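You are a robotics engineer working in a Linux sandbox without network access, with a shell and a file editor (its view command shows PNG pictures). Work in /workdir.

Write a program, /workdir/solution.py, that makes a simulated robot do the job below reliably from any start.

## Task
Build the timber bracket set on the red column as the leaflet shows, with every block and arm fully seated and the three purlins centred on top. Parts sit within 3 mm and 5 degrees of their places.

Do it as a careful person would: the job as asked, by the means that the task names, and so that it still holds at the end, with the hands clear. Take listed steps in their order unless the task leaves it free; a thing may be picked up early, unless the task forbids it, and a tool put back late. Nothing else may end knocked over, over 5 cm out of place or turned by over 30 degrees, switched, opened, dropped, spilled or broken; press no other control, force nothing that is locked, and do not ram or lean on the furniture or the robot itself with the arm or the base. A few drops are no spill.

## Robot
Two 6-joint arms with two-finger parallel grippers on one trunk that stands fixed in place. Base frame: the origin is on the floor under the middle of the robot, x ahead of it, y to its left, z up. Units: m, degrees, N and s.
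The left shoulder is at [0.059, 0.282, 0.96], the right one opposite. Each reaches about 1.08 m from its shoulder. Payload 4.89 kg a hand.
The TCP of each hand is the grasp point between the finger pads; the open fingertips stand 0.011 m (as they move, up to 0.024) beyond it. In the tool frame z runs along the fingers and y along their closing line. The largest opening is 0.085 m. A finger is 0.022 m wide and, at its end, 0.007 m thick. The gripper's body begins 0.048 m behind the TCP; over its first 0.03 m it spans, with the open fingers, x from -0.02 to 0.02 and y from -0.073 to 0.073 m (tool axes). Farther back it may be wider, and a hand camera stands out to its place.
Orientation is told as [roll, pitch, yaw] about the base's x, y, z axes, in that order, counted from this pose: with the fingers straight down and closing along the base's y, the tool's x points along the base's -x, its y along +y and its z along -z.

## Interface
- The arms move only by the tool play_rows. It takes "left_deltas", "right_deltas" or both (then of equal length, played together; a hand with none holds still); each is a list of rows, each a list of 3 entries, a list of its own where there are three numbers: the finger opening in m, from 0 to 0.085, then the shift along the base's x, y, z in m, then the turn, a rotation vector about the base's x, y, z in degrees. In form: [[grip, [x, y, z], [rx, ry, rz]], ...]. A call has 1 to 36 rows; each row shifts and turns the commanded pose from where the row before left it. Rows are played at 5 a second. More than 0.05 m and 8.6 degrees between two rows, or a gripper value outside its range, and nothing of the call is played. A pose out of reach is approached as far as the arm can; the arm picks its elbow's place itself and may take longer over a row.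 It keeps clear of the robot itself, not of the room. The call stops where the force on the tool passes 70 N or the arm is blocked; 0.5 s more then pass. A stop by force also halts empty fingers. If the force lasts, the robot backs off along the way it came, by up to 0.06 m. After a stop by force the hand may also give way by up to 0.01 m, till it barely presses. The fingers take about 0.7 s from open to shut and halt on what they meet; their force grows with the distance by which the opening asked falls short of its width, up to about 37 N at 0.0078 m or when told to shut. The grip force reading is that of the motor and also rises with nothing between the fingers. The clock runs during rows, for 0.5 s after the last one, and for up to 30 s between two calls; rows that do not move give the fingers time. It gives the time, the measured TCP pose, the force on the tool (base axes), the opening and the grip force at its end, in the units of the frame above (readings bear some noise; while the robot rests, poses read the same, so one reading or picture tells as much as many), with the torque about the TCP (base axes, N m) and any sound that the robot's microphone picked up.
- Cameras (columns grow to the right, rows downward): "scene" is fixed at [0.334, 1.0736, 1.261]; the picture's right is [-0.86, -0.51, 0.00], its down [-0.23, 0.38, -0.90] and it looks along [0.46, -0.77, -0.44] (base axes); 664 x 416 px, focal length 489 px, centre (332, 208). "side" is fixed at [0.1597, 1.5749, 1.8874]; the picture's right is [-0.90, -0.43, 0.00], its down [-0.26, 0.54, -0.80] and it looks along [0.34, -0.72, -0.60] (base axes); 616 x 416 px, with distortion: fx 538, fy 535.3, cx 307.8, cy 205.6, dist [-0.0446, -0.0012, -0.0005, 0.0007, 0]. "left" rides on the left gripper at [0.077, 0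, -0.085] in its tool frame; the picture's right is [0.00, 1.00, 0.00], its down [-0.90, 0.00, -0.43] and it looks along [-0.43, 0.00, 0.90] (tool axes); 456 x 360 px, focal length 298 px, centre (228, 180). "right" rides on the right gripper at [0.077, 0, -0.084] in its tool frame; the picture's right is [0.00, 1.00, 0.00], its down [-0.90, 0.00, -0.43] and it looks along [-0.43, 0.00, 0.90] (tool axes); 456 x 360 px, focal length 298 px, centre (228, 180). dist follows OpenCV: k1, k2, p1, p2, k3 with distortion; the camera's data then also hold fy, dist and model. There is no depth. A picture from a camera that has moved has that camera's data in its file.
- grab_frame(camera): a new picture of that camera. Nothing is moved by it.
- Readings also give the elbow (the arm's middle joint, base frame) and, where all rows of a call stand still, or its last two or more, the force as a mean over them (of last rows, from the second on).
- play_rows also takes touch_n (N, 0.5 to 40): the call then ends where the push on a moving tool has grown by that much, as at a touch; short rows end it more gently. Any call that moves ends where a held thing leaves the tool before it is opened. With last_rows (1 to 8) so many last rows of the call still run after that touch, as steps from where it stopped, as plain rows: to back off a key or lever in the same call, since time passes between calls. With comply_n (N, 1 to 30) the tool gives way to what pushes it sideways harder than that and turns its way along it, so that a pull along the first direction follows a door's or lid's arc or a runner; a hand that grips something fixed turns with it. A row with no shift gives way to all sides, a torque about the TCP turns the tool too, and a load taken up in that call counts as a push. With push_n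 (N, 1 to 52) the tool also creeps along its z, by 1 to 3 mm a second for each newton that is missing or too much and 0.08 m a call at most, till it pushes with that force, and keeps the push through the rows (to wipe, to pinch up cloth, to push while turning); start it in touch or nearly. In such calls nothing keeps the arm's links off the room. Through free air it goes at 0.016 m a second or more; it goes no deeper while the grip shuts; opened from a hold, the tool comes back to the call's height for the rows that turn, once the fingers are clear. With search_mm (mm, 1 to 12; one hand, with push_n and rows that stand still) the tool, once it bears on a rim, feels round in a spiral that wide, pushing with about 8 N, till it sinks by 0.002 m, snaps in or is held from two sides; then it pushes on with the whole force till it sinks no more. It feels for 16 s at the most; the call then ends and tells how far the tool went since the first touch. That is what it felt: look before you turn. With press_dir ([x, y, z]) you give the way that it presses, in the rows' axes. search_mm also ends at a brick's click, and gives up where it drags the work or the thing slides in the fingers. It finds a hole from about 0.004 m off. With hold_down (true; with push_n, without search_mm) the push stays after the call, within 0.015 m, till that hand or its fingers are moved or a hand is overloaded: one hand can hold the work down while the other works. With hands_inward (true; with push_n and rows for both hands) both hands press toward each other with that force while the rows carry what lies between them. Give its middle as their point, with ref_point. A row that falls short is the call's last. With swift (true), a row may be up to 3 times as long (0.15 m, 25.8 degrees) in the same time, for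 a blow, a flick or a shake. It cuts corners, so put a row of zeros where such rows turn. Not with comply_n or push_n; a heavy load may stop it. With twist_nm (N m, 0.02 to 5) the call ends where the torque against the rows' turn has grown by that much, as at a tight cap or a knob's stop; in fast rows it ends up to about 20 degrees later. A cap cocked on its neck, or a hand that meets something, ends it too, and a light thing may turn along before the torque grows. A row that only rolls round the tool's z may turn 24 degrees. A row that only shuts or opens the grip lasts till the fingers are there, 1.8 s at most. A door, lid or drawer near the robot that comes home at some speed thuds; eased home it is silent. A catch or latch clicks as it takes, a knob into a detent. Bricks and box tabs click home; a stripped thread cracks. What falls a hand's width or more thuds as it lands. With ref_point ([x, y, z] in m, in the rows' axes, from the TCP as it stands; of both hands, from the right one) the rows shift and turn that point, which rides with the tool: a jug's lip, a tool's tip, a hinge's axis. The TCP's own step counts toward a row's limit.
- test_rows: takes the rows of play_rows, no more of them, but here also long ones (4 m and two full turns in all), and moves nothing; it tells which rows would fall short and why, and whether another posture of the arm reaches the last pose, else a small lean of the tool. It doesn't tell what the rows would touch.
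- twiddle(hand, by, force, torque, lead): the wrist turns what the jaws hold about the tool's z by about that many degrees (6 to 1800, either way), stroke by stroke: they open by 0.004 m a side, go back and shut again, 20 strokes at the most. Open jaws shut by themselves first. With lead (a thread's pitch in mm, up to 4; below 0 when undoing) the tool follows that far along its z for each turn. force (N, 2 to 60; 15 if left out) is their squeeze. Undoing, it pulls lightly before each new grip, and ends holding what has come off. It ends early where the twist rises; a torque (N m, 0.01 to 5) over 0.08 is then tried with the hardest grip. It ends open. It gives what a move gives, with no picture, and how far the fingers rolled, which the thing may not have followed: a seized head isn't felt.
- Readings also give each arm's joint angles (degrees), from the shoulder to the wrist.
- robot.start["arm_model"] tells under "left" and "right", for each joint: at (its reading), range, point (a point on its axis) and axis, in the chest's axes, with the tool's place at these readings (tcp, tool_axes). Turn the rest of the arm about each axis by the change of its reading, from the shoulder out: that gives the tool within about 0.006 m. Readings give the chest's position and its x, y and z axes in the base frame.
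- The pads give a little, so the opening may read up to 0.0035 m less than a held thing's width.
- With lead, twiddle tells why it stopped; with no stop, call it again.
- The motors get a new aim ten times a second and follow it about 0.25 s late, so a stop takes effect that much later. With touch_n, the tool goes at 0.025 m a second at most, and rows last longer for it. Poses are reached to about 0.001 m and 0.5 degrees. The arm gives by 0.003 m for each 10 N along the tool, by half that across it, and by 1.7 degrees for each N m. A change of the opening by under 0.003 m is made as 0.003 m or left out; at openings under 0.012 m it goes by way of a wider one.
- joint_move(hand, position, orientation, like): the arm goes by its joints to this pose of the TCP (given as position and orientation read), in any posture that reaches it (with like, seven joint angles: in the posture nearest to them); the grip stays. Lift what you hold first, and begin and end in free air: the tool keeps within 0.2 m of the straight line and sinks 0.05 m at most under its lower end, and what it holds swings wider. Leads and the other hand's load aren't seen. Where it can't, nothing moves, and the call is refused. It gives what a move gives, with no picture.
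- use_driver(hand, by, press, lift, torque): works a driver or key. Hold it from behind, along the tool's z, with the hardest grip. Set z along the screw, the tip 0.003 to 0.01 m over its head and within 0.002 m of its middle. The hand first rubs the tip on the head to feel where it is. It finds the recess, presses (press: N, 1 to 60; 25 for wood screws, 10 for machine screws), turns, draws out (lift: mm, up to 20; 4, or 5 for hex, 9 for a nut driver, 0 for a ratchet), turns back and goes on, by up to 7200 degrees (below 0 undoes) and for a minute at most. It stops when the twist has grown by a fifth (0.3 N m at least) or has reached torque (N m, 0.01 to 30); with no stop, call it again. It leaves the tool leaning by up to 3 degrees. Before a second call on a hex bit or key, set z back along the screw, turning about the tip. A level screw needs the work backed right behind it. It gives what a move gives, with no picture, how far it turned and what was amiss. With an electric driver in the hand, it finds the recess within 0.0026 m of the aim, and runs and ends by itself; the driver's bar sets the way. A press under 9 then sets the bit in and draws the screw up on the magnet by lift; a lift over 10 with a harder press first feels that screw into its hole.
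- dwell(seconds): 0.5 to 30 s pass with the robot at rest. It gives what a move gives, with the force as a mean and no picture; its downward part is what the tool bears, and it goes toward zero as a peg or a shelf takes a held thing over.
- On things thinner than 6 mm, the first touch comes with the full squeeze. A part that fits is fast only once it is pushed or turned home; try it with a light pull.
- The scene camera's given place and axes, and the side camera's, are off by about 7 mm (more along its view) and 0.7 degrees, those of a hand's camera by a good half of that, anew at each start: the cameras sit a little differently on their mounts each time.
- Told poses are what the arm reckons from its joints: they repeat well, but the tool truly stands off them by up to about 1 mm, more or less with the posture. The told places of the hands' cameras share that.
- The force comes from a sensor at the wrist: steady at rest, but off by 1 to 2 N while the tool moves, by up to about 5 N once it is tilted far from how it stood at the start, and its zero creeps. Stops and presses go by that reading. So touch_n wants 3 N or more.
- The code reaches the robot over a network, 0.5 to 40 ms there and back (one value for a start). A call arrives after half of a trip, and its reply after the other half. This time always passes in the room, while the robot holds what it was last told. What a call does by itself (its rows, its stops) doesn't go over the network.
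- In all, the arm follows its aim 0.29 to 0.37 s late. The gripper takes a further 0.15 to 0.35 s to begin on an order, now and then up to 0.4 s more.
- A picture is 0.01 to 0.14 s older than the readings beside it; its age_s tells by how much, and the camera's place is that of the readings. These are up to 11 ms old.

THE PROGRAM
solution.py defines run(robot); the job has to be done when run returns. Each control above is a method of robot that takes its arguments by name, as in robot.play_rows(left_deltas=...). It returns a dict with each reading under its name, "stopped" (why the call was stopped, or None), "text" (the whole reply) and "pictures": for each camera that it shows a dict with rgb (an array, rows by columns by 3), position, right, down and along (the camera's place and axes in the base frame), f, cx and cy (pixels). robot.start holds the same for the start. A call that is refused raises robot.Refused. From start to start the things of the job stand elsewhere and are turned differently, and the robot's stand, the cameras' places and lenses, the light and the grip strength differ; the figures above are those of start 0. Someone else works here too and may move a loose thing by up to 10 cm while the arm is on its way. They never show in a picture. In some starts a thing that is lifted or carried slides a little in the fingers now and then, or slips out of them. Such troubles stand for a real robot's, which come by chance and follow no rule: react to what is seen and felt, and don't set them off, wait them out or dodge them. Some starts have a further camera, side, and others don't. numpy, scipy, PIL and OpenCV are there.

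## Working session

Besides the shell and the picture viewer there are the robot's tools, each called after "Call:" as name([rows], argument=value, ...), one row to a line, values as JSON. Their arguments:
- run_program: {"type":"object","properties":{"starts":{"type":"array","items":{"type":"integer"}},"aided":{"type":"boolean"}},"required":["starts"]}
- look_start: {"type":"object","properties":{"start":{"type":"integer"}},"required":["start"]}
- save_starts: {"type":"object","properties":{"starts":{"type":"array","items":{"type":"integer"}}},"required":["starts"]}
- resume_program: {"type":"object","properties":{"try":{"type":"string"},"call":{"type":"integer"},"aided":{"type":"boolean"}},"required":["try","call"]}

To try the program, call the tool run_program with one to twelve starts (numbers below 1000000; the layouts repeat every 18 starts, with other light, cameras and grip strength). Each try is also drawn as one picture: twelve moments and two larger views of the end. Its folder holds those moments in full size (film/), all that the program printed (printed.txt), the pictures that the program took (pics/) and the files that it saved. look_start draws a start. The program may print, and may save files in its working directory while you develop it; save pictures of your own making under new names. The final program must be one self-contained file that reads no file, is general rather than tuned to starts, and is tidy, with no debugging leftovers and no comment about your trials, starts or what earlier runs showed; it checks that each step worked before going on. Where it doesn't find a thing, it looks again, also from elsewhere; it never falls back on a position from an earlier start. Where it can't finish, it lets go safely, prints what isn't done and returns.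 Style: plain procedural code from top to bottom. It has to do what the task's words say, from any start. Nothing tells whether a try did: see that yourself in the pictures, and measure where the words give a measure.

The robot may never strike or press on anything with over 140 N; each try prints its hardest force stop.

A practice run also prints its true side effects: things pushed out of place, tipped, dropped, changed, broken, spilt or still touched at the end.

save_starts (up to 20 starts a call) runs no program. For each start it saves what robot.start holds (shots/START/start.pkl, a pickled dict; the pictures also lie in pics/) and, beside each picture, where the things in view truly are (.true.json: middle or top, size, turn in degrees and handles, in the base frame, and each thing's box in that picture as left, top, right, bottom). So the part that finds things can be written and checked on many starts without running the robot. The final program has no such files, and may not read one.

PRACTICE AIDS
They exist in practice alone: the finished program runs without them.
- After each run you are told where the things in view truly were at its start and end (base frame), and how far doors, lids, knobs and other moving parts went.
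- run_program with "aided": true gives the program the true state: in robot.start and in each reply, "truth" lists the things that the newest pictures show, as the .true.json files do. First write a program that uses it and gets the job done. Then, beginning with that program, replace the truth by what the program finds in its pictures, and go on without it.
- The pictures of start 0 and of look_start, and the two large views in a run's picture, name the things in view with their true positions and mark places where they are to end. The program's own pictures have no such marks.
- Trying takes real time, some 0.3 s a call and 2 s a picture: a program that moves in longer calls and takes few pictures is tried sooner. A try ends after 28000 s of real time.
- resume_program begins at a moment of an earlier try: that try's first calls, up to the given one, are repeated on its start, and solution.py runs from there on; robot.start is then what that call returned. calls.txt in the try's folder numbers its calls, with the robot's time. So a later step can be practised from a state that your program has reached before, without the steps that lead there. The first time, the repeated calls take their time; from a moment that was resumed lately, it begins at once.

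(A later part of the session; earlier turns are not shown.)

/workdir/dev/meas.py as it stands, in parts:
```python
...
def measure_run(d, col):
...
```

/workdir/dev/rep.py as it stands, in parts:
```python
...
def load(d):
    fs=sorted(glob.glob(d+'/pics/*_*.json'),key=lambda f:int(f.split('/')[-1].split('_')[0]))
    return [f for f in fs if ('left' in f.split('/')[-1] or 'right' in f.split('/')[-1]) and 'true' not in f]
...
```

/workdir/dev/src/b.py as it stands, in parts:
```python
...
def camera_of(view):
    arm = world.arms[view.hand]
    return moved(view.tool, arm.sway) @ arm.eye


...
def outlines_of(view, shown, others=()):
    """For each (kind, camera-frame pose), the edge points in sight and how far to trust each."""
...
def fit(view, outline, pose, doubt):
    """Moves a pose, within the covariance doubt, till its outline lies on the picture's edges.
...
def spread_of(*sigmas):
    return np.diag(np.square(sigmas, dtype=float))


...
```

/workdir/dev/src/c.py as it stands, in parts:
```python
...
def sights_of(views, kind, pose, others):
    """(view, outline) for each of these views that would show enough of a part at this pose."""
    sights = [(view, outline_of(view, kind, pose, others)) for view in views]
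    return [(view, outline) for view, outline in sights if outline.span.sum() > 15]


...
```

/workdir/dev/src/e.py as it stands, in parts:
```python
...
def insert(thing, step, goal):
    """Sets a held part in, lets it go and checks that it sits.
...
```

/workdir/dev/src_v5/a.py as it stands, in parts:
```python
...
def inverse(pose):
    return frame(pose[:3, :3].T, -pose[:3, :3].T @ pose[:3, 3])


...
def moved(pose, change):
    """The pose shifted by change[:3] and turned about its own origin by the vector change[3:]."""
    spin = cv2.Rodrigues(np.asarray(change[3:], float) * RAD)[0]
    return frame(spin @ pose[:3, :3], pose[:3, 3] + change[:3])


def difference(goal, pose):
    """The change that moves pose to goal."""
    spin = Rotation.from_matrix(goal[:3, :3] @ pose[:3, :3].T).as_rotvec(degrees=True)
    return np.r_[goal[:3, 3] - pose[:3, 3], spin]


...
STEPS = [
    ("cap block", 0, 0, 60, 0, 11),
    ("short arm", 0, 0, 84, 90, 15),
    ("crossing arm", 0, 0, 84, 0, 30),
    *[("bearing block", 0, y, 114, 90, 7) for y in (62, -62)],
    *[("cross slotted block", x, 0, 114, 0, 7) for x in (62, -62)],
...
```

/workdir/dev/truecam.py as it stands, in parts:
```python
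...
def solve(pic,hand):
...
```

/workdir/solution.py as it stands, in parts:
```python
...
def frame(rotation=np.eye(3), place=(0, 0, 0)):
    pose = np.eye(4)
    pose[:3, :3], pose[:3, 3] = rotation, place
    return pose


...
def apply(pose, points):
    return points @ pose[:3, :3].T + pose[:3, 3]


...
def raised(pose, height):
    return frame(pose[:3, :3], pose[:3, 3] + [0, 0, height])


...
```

View /workdir/dev/a.png

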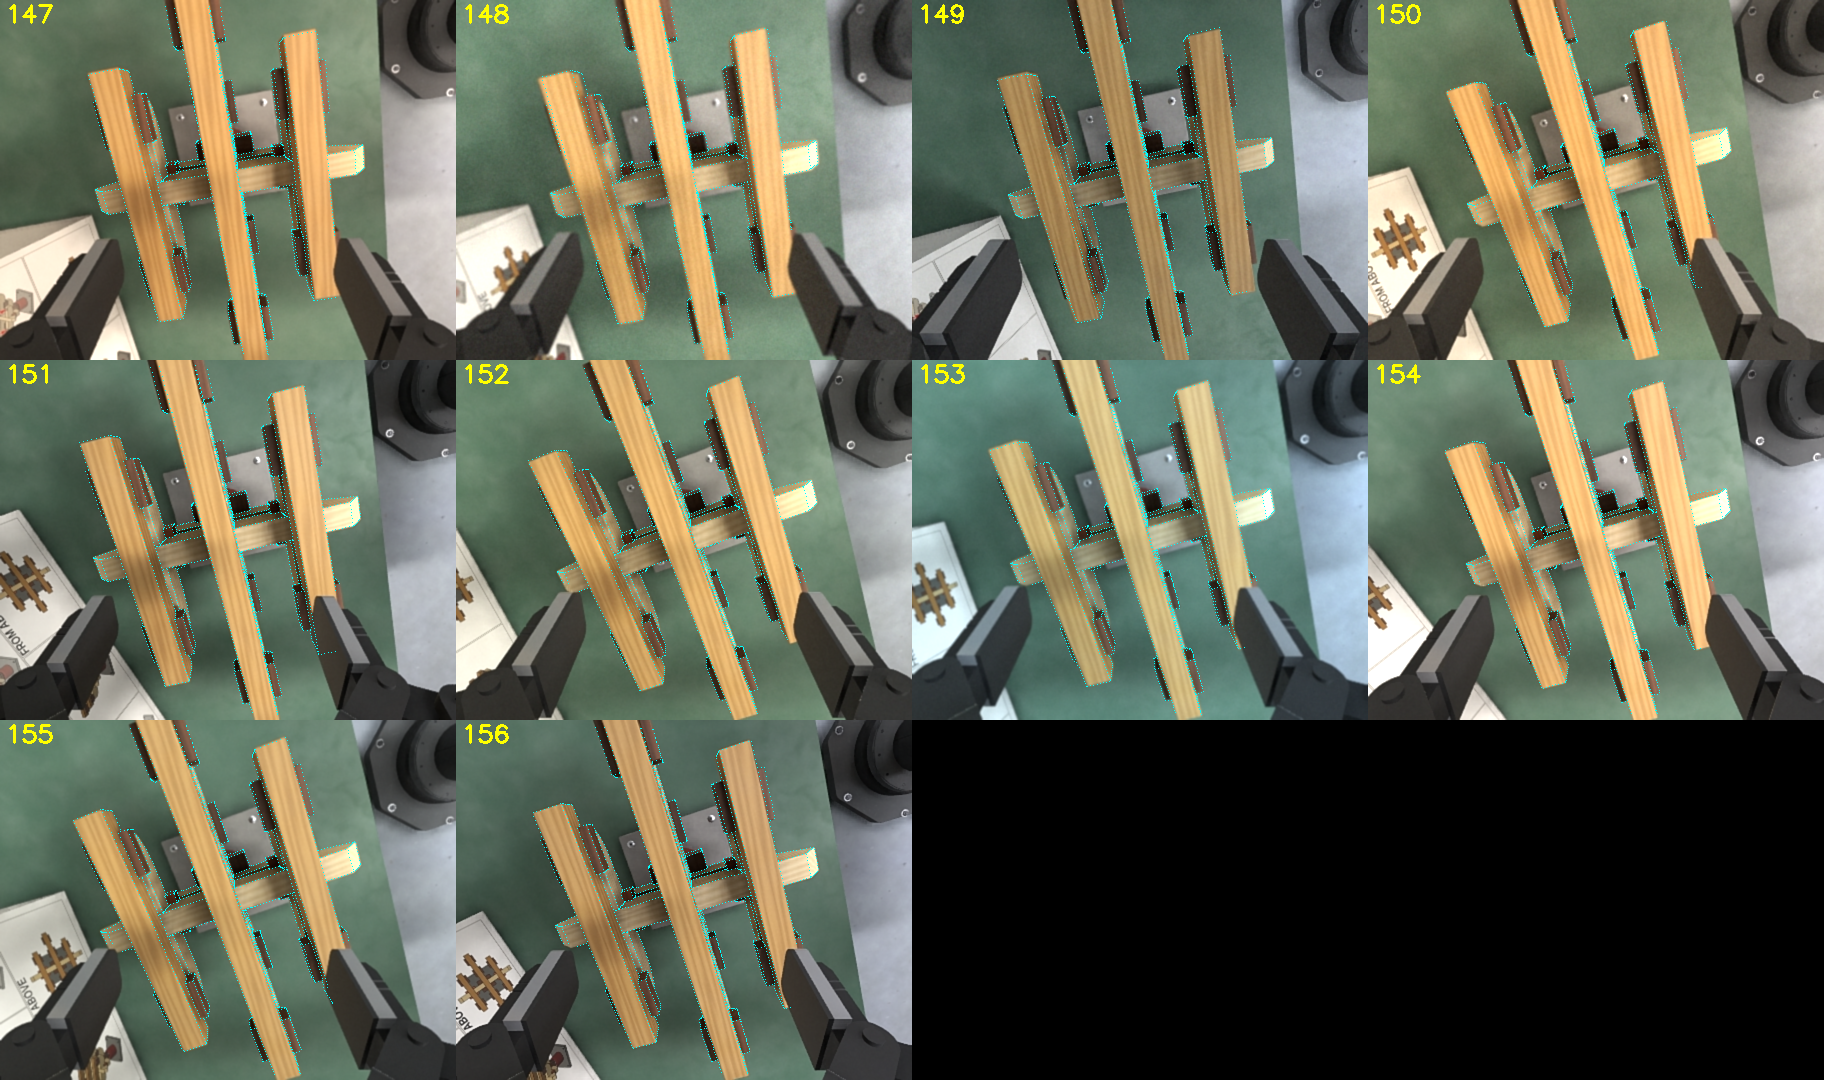

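```bash
cd /workdir; for s in 148 149; do echo == $s; ls runs/028_start$s; cat runs/028_start$s/printed.txt; ls runs/028_start$s/pics | tail -12; ls runs/028_start$s/film; done
```

```text
== 148
calls.txt
film
film.png
pics
printed.txt
solution.py
861_left.json
861_left.png
865_left.json
865_left.png
868_left.json
868_left.png
870_left.json
870_left.png
872_left.json
872_left.png
874_left.json
874_left.png
00_0s.png
01_38s.png
02_90s.png
03_163s.png
04_230s.png
05_322s.png
06_448s.png
07_618s.png
08_804s.png
09_996s.png
10_1171s.png
11_1321s.png
== 149
calls.txt
film
film.png
pics
printed.txt
solution.py
757_left.json
757_left.png
762_left.json
762_left.png
764_left.json
764_left.png
766_left.json
766_left.png
768_left.json
768_left.png
770_left.json
770_left.png
00_0s.png
01_38s.png
02_82s.png
03_138s.png
04_211s.png
05_295s.png
06_366s.png
07_515s.png
08_721s.png
09_900s.png
10_1058s.png
11_1194s.png
```

```bash
cd /workdir; export OMP_NUM_THREADS=1 OPENBLAS_NUM_THREADS=1; cat > dev/meas2.py <<'E'
import sys; sys.path.insert(0,'/workdir/dev')
from meas import *
rows=[]
for s,x,y in (('148',820,109.5),('149',820,109.5)):
    views,out,parts,column=measure_run(f'/workdir/runs/028_start{s}',(x,y))
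    print(s,[round(v.sup,2) for v in views])
    for k,d,u in out: print('  ',k,d,round(u,2))
    t=[]
    for v in views:
        im=np.clip(v.image*1.3,0,255).astype(np.uint8).copy()
        for o in outlines_of(v,[(k,inverse(camera_of(v))@p) for k,p in parts]):
            for q in np.round(o.spots[::2]).astype(int): im[q[1],q[0]]=(0,255,255)
        im=im[...,::-1].copy(); cv2.putText(im,'%s %.2f'%(s,v.sup),(5,22),0,0.8,(0,255,255),2); t.append(im)
    rows.append(np.hstack(t))
cv2.imwrite('/workdir/dev/b.png',np.vstack(rows))
E
timeout 200 python3 dev/meas2.py; tail -25 runs/028_start149/calls.txt | cut -c1-200; ls runs/028_start149/pics | grep -i true | tail -3
```

```text
148 [np.float64(0.78), np.float64(0.74), np.float64(0.77), np.float64(0.79)]
   bearing block [ 0.7  0.1 -0.6 -0.4 -1.9  0.8] 0.9
   bearing block [ 1.9 -0.1  0.4 -1.5 -5.2 -0.3] 0.83
   bearing block [ 2.8 -0.4  0.3  0.4 -3.7  1.4] 0.84
   bearing block [-0.7  0.2 -0.1  0.8  2.1  0.6] 0.76
   bearing block [ 0.3  0.3 -0.4 -1.   0.2  0.1] 0.85
   bearing block [ 1.  -0.4 -0.4  0.4 -3.4  0.1] 0.89
   short purlin [ 1.6  0.5 -0.2 -0.1 -2.2  1. ] 0.97
   short purlin [ 0.4  0.3 -0.4 -0.1 -0.8  0.2] 0.96
   long purlin [ 0.6  1.2 -0.7 -0.1 -2.5 -0.2] 0.95
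149 [np.float64(0.87), np.float64(0.7), np.float64(0.89), np.float64(0.87)]
   bearing block [-1.2 -1.4  7.9 -0.2  2.2 -1.7] 0.93
   bearing block [-0.5 -1.2 -0.7 -0.4  1.5  0.6] 0.96
   bearing block [-2.8  1.8  6.8  2.4  1.5 -0. ] 0.95
   bearing block [-0.2  1.1 -0.2  0.5  0.6 -0.3] 0.91
   bearing block [-3.4  2.4  3.1  2.3  9.1 -0.4] 0.84
   bearing block [-1.9 -0.6  1.2 -0.4  4.8 -0.4] 0.9
   short purlin [-1.8 -1.7  7.6  0.8  0.4 -0.6] 0.8
   short purlin [ 0.5  0.4  1.1  0.1 -0.6 -0.1] 0.96
   long purlin [ 0.5  0.   4.7  0.6 -3.5 -0.2] 0.93
692 1159.5 s play_rows
693 1159.5 s grab_frame
694 1161.5 s play_rows
695 1161.5 s grab_frame
696 1163.4 s play_rows
697 1163.5 s grab_frame
698 1165.4 s play_rows
699 1165.4 s grab_frame
700 1167.4 s play_rows
701 1167.4 s grab_frame
702 1169.3 s play_rows
703 1169.3 s grab_frame
704 1171.3 s play_rows
705 1173.1 s play_rows
706 1174.5 s play_rows
707 1174.6 s grab_frame
708 1176.5 s play_rows
709 1176.6 s grab_frame
710 1180.6 s play_rows
711 1180.6 s grab_frame
712 1184.4 s play_rows
713 1184.4 s grab_frame
714 1188.0 s play_rows
715 1188.0 s grab_frame
716 1194.5 s play_rows
```

View /workdir/runs/028_start149/film.png

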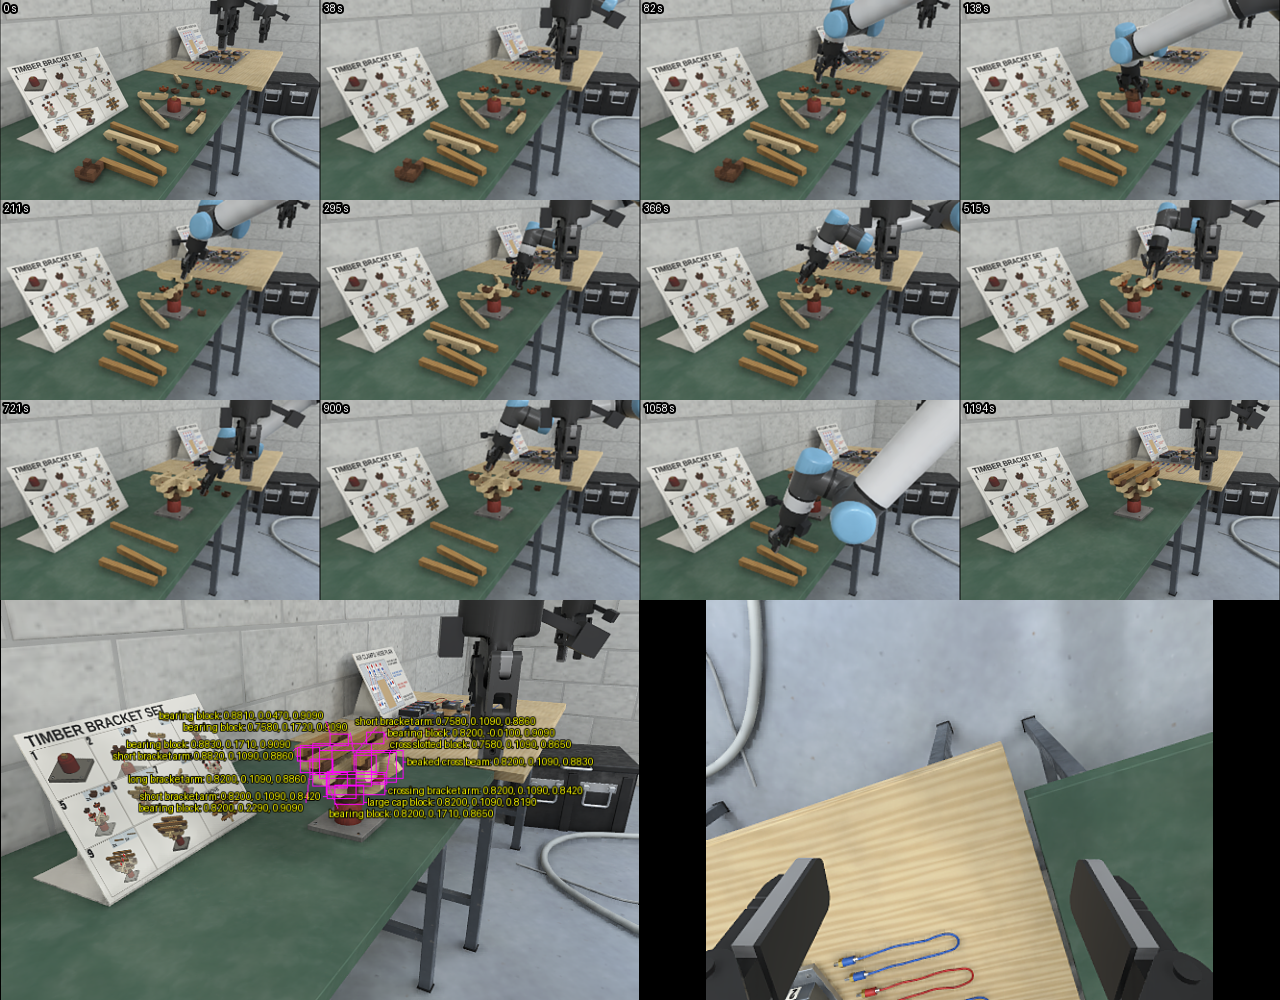

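View /workdir/dev/b.png

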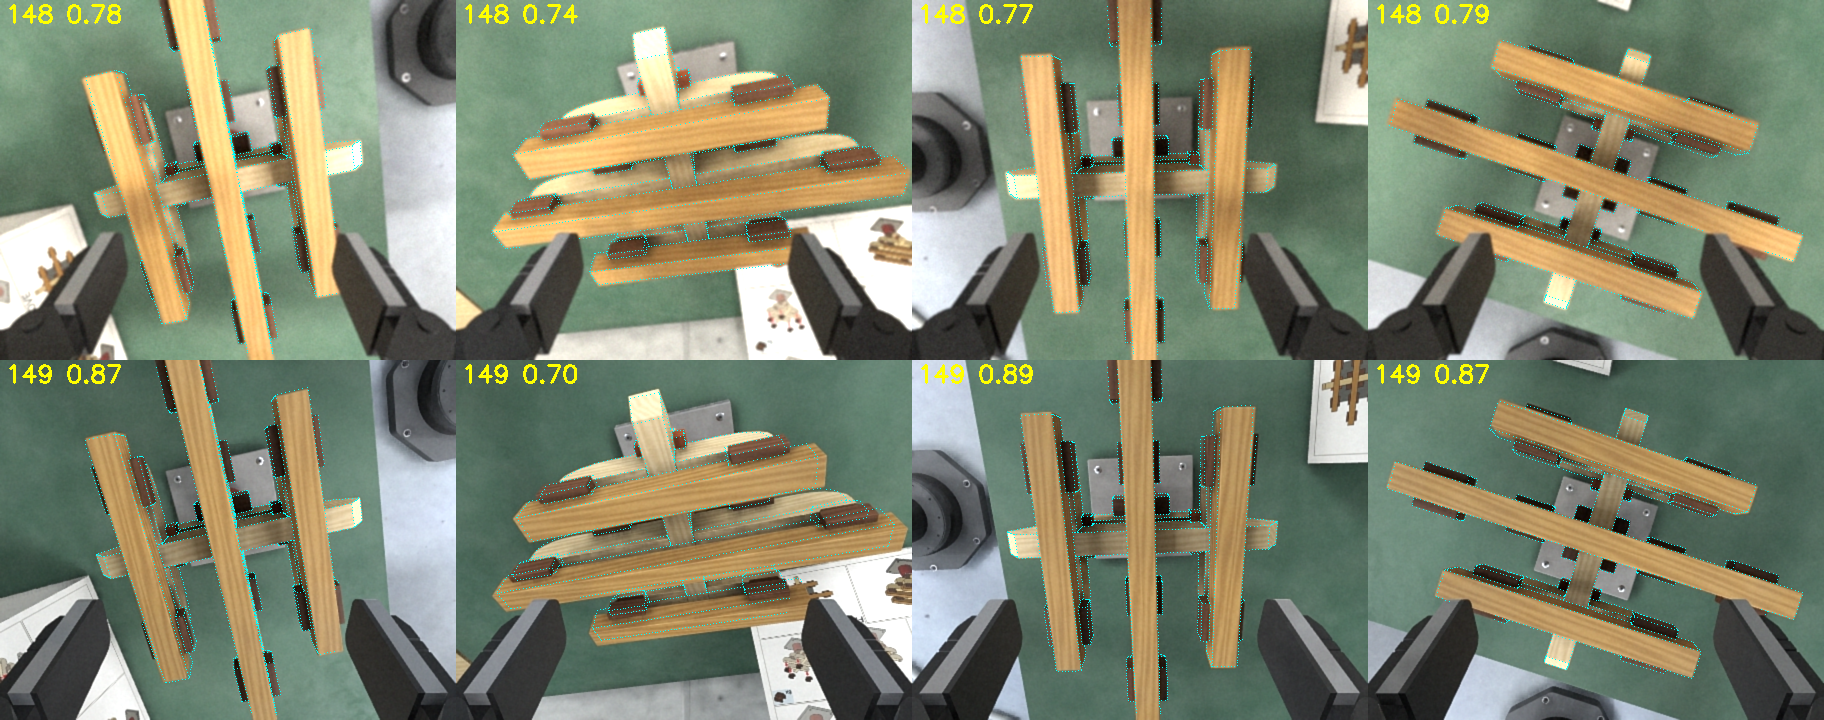

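```bash
cd /workdir; export OMP_NUM_THREADS=1 OPENBLAS_NUM_THREADS=1; cat > dev/meas3.py <<'E'
import sys; sys.path.insert(0,'/workdir/dev')
from meas import *
s,x,y=sys.argv[1].split(','); x,y=float(x),float(y)
views,out,parts,column=measure_run(f'/workdir/runs/028_start{s}',(x,y))
import json
fs=sorted(glob.glob(f'/workdir/runs/028_start{s}/pics/*_*.json'),key=lambda f:int(f.split('/')[-1].split('_')[0]))[-4:]
for v,f in zip(views,fs):
    j=json.load(open(f))
    print(s,'view support %.2f'%v.sup,'camera shift from told',camera_of(v)[:3,3]-1000*np.array(j['position']))
def meas(vs):
  for i,(k,p) in enumerate(parts):
    if not('purlin' in k or (k=='bearing block' and STEPS[i][3]>150)): continue
    others=[SimpleNamespace(kind=a,pose=b,state='built') for n,(a,b) in enumerate(parts) if n!=i]
    pose=p
    for doubt in (spread_of(3,3,3,3,3,3),spread_of(2,2,2,2,2,2),spread_of(2,2,2,2,2,2)):
        fits=[fit(*t,pose,doubt) for t in sights_of(vs,k,pose,others)]
        info,pull=sum(f.info for f in fits),sum(f.pull for f in fits)
        pose=moved(pose,doubt@np.linalg.solve(np.eye(6)+info@doubt,pull))
    print('  ',k,p[:3,3],difference(pose,p),'s%.2f'%np.average([f.support for f in fits],weights=[f.size for f in fits]))
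print('all'); meas(views)
w=int(np.argmin([v.sup for v in views])); print('without view',w); meas([v for i,v in enumerate(views) if i!=w])
E
(timeout 200 python3 dev/meas3.py 149,820,109.5 > /tmp/m149.txt 2>&1 &) ; timeout 200 python3 dev/meas3.py 148,820,109.5; sleep 3; cat /tmp/m149.txt
```

```text
148 view support 0.78 camera shift from told [1.  0.3 3.8]
148 view support 0.74 camera shift from told [-5.5 -0.   0.3]
148 view support 0.77 camera shift from told [-1.9  4.   3.9]
148 view support 0.79 camera shift from told [-0.1  2.7  4.2]
all
   bearing block [882.  171.5 897.7] [ 0.7  0.1 -0.6 -0.4 -1.9  0.8] s0.90
   bearing block [758.   47.5 897.7] [ 1.9 -0.1  0.4 -1.5 -5.2 -0.3] s0.83
   bearing block [882.   47.5 897.7] [ 2.8 -0.4  0.3  0.4 -3.7  1.4] s0.84
   bearing block [758.  171.5 897.7] [-0.7  0.2 -0.1  0.8  2.1  0.6] s0.76
   bearing block [820.  229.5 897.7] [ 0.3  0.3 -0.4 -1.   0.2  0.1] s0.85
   bearing block [820.  -10.5 897.7] [ 1.  -0.4 -0.4  0.4 -3.4  0.1] s0.89
   short purlin [882.  109.5 911.7] [ 1.6  0.5 -0.2 -0.1 -2.2  1. ] s0.97
   short purlin [758.  109.5 911.7] [ 0.4  0.3 -0.4 -0.1 -0.8  0.2] s0.96
   long purlin [820.  109.5 911.7] [ 0.6  1.2 -0.7 -0.1 -2.5 -0.2] s0.95
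without view 1
   bearing block [882.  171.5 897.7] [ 0.4  0.3 -0.8 -0.3 -1.1  0.7] s0.94
   bearing block [758.   47.5 897.7] [ 0.5  0.1  1.1 -0.4  0.7  0.3] s0.85
   bearing block [882.   47.5 897.7] [ 2.1 -0.3  1.6 -0.3 -2.7  1.3] s0.87
   bearing block [758.  171.5 897.7] [-0.4  0.2  0.4 -0.4  1.8  0.6] s0.73
   bearing block [820.  229.5 897.7] [-0.3  1.4 -1.2 -0.1  2.   0.4] s0.96
   bearing block [820.  -10.5 897.7] [-0.4 -0.4  0.7 -0.2  0.5 -0.4] s0.93
   short purlin [882.  109.5 911.7] [ 1.   0.6  1.1 -0.5 -1.5  0.9] s0.94
   short purlin [758.  109.5 911.7] [ 1.   0.4  1.8 -0.4 -0.4  0.3] s0.95
   long purlin [820.  109.5 911.7] [-0.1  0.9  1.5  0.1 -0.5 -0.2] s0.98
149 view support 0.87 camera shift from told [  1.3   4.7 -11.8]
149 view support 0.70 camera shift from told [ 1.1 -2.8 -5.1]
149 view support 0.89 camera shift from told [  0.5  -1.3 -12.8]
149 view support 0.87 camera shift from told [  1.1   1.6 -12.2]
all
   bearing block [882.  171.5 897.7] [-1.2 -1.4  7.9 -0.2  2.2 -1.7] s0.93
   bearing block [758.   47.5 897.7] [-0.5 -1.2 -0.7 -0.4  1.5  0.6] s0.96
   bearing block [882.   47.5 897.7] [-2.8  1.8  6.8  2.4  1.5 -0. ] s0.95
   bearing block [758.  171.5 897.7] [-0.2  1.1 -0.2  0.5  0.6 -0.3] s0.91
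   bearing block [820.  229.5 897.7] [-3.4  2.4  3.1  2.3  9.1 -0.4] s0.84
   bearing block [820.  -10.5 897.7] [-1.9 -0.6  1.2 -0.4  4.8 -0.4] s0.90
   short purlin [882.  109.5 911.7] [-1.8 -1.7  7.6  0.8  0.4 -0.6] s0.80
   short purlin [758.  109.5 911.7] [ 0.5  0.4  1.1  0.1 -0.6 -0.1] s0.96
   long purlin [820.  109.5 911.7] [ 0.5  0.   4.7  0.6 -3.5 -0.2] s0.93
without view 1
   bearing block [882.  171.5 897.7] [ 1.7  0.   0.5 -0.8 -1.1 -0.7] s0.95
   bearing block [758.   47.5 897.7] [ 0.2 -0.  -0.3  0.4 -0.  -0.1] s0.95
   bearing block [882.   47.5 897.7] [ 0.  -0.7 -0.8 -0.3 -1.2 -1. ] s0.98
   bearing block [758.  171.5 897.7] [ 0.3  0.3  0.1 -0.6 -0.6  0.2] s0.92
   bearing block [820.  229.5 897.7] [-0.1  0.5 -0.3 -0.7  0.4 -0.2] s0.98
   bearing block [820.  -10.5 897.7] [-0.2 -0.5  0.3 -0.3  0.4 -0.3] s0.98
   short purlin [882.  109.5 911.7] [ 0.2 -0.9  0.9 -0.1 -0.2 -0.9] s0.99
   short purlin [758.  109.5 911.7] [ 1.2  1.2  0.8 -0.3 -2.7  0.2] s0.94
   long purlin [820.  109.5 911.7] [-1.3  0.7  0.9 -0.2  3.1 -0.1] s0.98
```

```bash
cd /workdir; export OMP_NUM_THREADS=1 OPENBLAS_NUM_THREADS=1; cat > dev/meas4.py <<'E'
import sys; sys.path.insert(0,'/workdir/dev')
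from meas import *
run=sys.argv[1]; tiles=[]
for a in sys.argv[2:]:
  s,x,y=a.split(','); x,y=float(x),float(y)
  views,out,parts,column=measure_run(f'/workdir/runs/{run}_start{s}',(x,y))
  fs=sorted(glob.glob(f'/workdir/runs/{run}_start{s}/pics/*_*.json'),key=lambda f:int(f.split('/')[-1].split('_')[0]))[-4:]
  told=[]
  for f in fs:
    j=json.load(open(f)); told.append(frame(Rotation.from_matrix(np.c_[j['right'],j['down'],j['along']]).as_matrix(),1000*np.array(j['position'])))
  fix=[inverse(t)@camera_of(v) for t,v in zip(told,views)]
  ref=raised(column,130); L=inverse(ref); allp=[('column',column)]+parts
  before=[v.sup for v in views]
  for i,v in enumerate(views):
    eye=inverse(v.tool)@camera_of(v); best=(v.sup,v.tool)
    for k in range(4):
      if k==i: continue
      v.tool=told[i]@fix[k]@inverse(eye)
      for sig in (2,1,1,1):
        os_=outlines_of(v,[(n,inverse(camera_of(v))@p) for n,p in allp]); keep=[(o,p) for o,(n,p) in zip(os_,allp) if 'purlin' not in n and len(o.point)]
        o=SimpleNamespace(point=np.vstack([apply(L@p,o.point) for o,p in keep]),along=np.vstack([o.along@(L@p)[:3,:3].T for o,p in keep]),**{n:np.concatenate([getattr(o,n) for o,p in keep]) for n in ('spots','normals','rim','span','clear')})
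        r=fit(v,o,ref,spread_of(sig,sig,sig,1,1,1)); v.tool=ref@inverse(r.pose)@v.tool
      if r.support>best[0]: best=(r.support,v.tool)
    v.sup,v.tool=best
  print(s,'support',np.round(before,2).tolist(),'->',[round(float(v.sup),2) for v in views])
  for i,(k,p) in enumerate(parts):
    if not('purlin' in k or (k=='bearing block' and STEPS[i][3]>150)): continue
    others=[SimpleNamespace(kind=a,pose=b,state='built') for n,(a,b) in enumerate(parts) if n!=i]
    pose=p
    for doubt in (spread_of(3,3,3,3,3,3),spread_of(2,2,2,2,2,2),spread_of(2,2,2,2,2,2)):
        fits=[fit(*t,pose,doubt) for t in sights_of(views,k,pose,others)]
        info,pull=sum(f.info for f in fits),sum(f.pull for f in fits)
        pose=moved(pose,doubt@np.linalg.solve(np.eye(6)+info@doubt,pull))
    d=difference(pose,p)
    print('  ',k,p[:2,3],d,'%.1fmm %.1fdeg s%.2f'%(np.linalg.norm(d[:3]),np.linalg.norm(d[3:]),np.average([f.support for f in fits],weights=[f.size for f in fits])))
E
(timeout 200 python3 dev/meas4.py 028 149,820,109.5 > /tmp/m149.txt 2>&1 &)
(timeout 300 python3 dev/meas.py 027 132,770,60 134,770,9.5 135,770,60 136,770,60 137,770,9.5 139,820,110 140,820,9.5 141,770,-40 142,770,59.5 143,820,60 > /tmp/m027.txt 2>&1; echo done >> /tmp/m027.txt) &
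timeout 200 python3 dev/meas4.py 028 148,820,109.5; wait; cat /tmp/m149.txt /tmp/m027.txt; cmp solution.py runs/028_start156/solution.py && echo same
```

```text
148 support [0.78, 0.74, 0.77, 0.79] -> [0.78, 0.74, 0.77, 0.8]
   bearing block [882.  171.5] [ 0.7  0.1 -0.6 -0.4 -1.9  0.8] 0.9mm 2.1deg s0.90
   bearing block [758.   47.5] [ 1.9 -0.1  0.4 -1.5 -5.2 -0.3] 1.9mm 5.4deg s0.83
   bearing block [882.   47.5] [ 2.8 -0.4  0.3  0.4 -3.8  1.4] 2.9mm 4.0deg s0.83
   bearing block [758.  171.5] [-0.7  0.2 -0.1  0.7  2.1  0.6] 0.7mm 2.3deg s0.76
   bearing block [820.  229.5] [ 0.3  0.3 -0.4 -1.   0.2  0.1] 0.6mm 1.0deg s0.86
   bearing block [820.  -10.5] [ 1.2 -0.6 -0.4  0.2 -3.8  0.2] 1.4mm 3.8deg s0.88
   short purlin [882.  109.5] [ 1.6  0.5 -0.2 -0.1 -2.2  0.9] 1.6mm 2.4deg s0.97
   short purlin [758.  109.5] [ 0.4  0.3 -0.5 -0.1 -0.8  0.2] 0.7mm 0.8deg s0.96
   long purlin [820.  109.5] [ 0.6  0.7 -0.9 -0.1 -2.5 -0.2] 1.3mm 2.6deg s0.94
149 support [0.87, 0.7, 0.89, 0.87] -> [0.87, 0.92, 0.89, 0.87]
   bearing block [882.  171.5] [ 1.8  0.6  0.   0.8 -1.2 -0.5] 1.9mm 1.5deg s0.95
   bearing block [758.   47.5] [ 0.5 -0.   0.3 -0.6 -0.6  0.1] 0.6mm 0.8deg s0.94
   bearing block [882.   47.5] [-0.4 -0.5  0.2 -0.7 -0.6 -1.1] 0.7mm 1.4deg s0.97
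   bearing block [758.  171.5] [-0.3  0.4 -0.2 -0.1  1.   0.2] 0.5mm 1.0deg s0.94
   bearing block [820.  229.5] [-0.1  0.1 -0.2 -1.1  0.4  0.1] 0.3mm 1.1deg s0.97
   bearing block [820.  -10.5] [-0.1 -0.6 -0.  -0.4  0.2 -0.4] 0.6mm 0.6deg s0.96
   short purlin [882.  109.5] [ 0.7 -0.9 -0.3 -0.1 -0.9 -0.9] 1.2mm 1.2deg s0.99
   short purlin [758.  109.5] [ 0.5  1.  -0.1 -0.  -1.5  0.1] 1.1mm 1.5deg s0.97
   long purlin [820.  109.5] [ 0.4  0.5 -0.3 -0.  -2.3 -0.1] 0.7mm 2.3deg s0.96
132 reg 0.91 | purlins xyz [-0.   0.4 -0.1] 0.5deg s0.96 [ 0.1  0.2 -0.3] 1.3deg s0.97 [ 0.4  0.3 -0.4] 0.9deg s0.99 | top blocks max 1.2mm 2.3deg s0.93
134 reg 0.77 | purlins xyz [ 0.5  0.8 -0.2] 1.3deg s0.98 [ 0.4 -0.3 -1.3] 1.2deg s0.97 [ 1.5  0.4 -1. ] 3.0deg s0.97 | top blocks max 1.2mm 2.2deg s0.84
135 reg 0.90 | purlins xyz [-0.1 -0.8 -0.1] 0.6deg s0.99 [ 0.4 -0.5 -0.8] 1.3deg s0.99 [ 0.4 -0.5 -0.6] 1.3deg s0.98 | top blocks max 0.9mm 2.0deg s0.91
136 reg 0.75 | purlins xyz [ 0.4 -0.  -0.5] 1.3deg s0.97 [-0.  -0.3  0.3] 1.0deg s0.98 [ 0.  -0.8 -0.2] 1.1deg s0.95 | top blocks max 1.4mm 2.0deg s0.83
137 reg 0.88 | purlins xyz [ 0.3  0.2 -0. ] 0.7deg s0.97 [ 0.4  0.5 -0.3] 1.3deg s0.99 [ 0.2  0.6 -0.2] 1.4deg s0.96 | top blocks max 1.6mm 2.6deg s0.90
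139 reg 0.91 | purlins xyz [-0.1  0.7 -0.4] 0.3deg s0.99 [ 0.3  0.1 -0. ] 1.2deg s0.99 [ 0.3 -0.4 -0.2] 0.7deg s0.92 | top blocks max 0.7mm 1.7deg s0.93
140 reg 0.86 | purlins xyz [-0.3  0.9 -0.2] 0.7deg s0.97 [ 0.1 -0.2 -0.1] 1.0deg s0.98 [ 0.7 -0.  -0.2] 1.1deg s0.97 | top blocks max 1.4mm 3.2deg s0.90
141 reg 0.83 | purlins xyz [ 0.6 -0.5 -0.4] 1.0deg s0.98 [ 0.5  0.1 -0.5] 1.1deg s0.99 [ 0.7 -0.9 -0.5] 1.9deg s0.97 | top blocks max 1.2mm 3.4deg s0.88
142 reg 0.90 | purlins xyz [ 0.1 -0.2 -0.1] 0.7deg s0.98 [0.6 0.9 0.2] 1.2deg s0.98 [ 0.3 -0.  -0. ] 1.2deg s0.98 | top blocks max 1.2mm 1.5deg s0.89
143 reg 0.77 | purlins xyz [ 0.4  1.2 -0.2] 1.1deg s0.96 [ 0.3 -0.2 -0.7] 1.4deg s0.95 [ 1.  -0.9 -0.7] 2.3deg s0.96 | top blocks max 1.6mm 2.5deg s0.86
done
same
```

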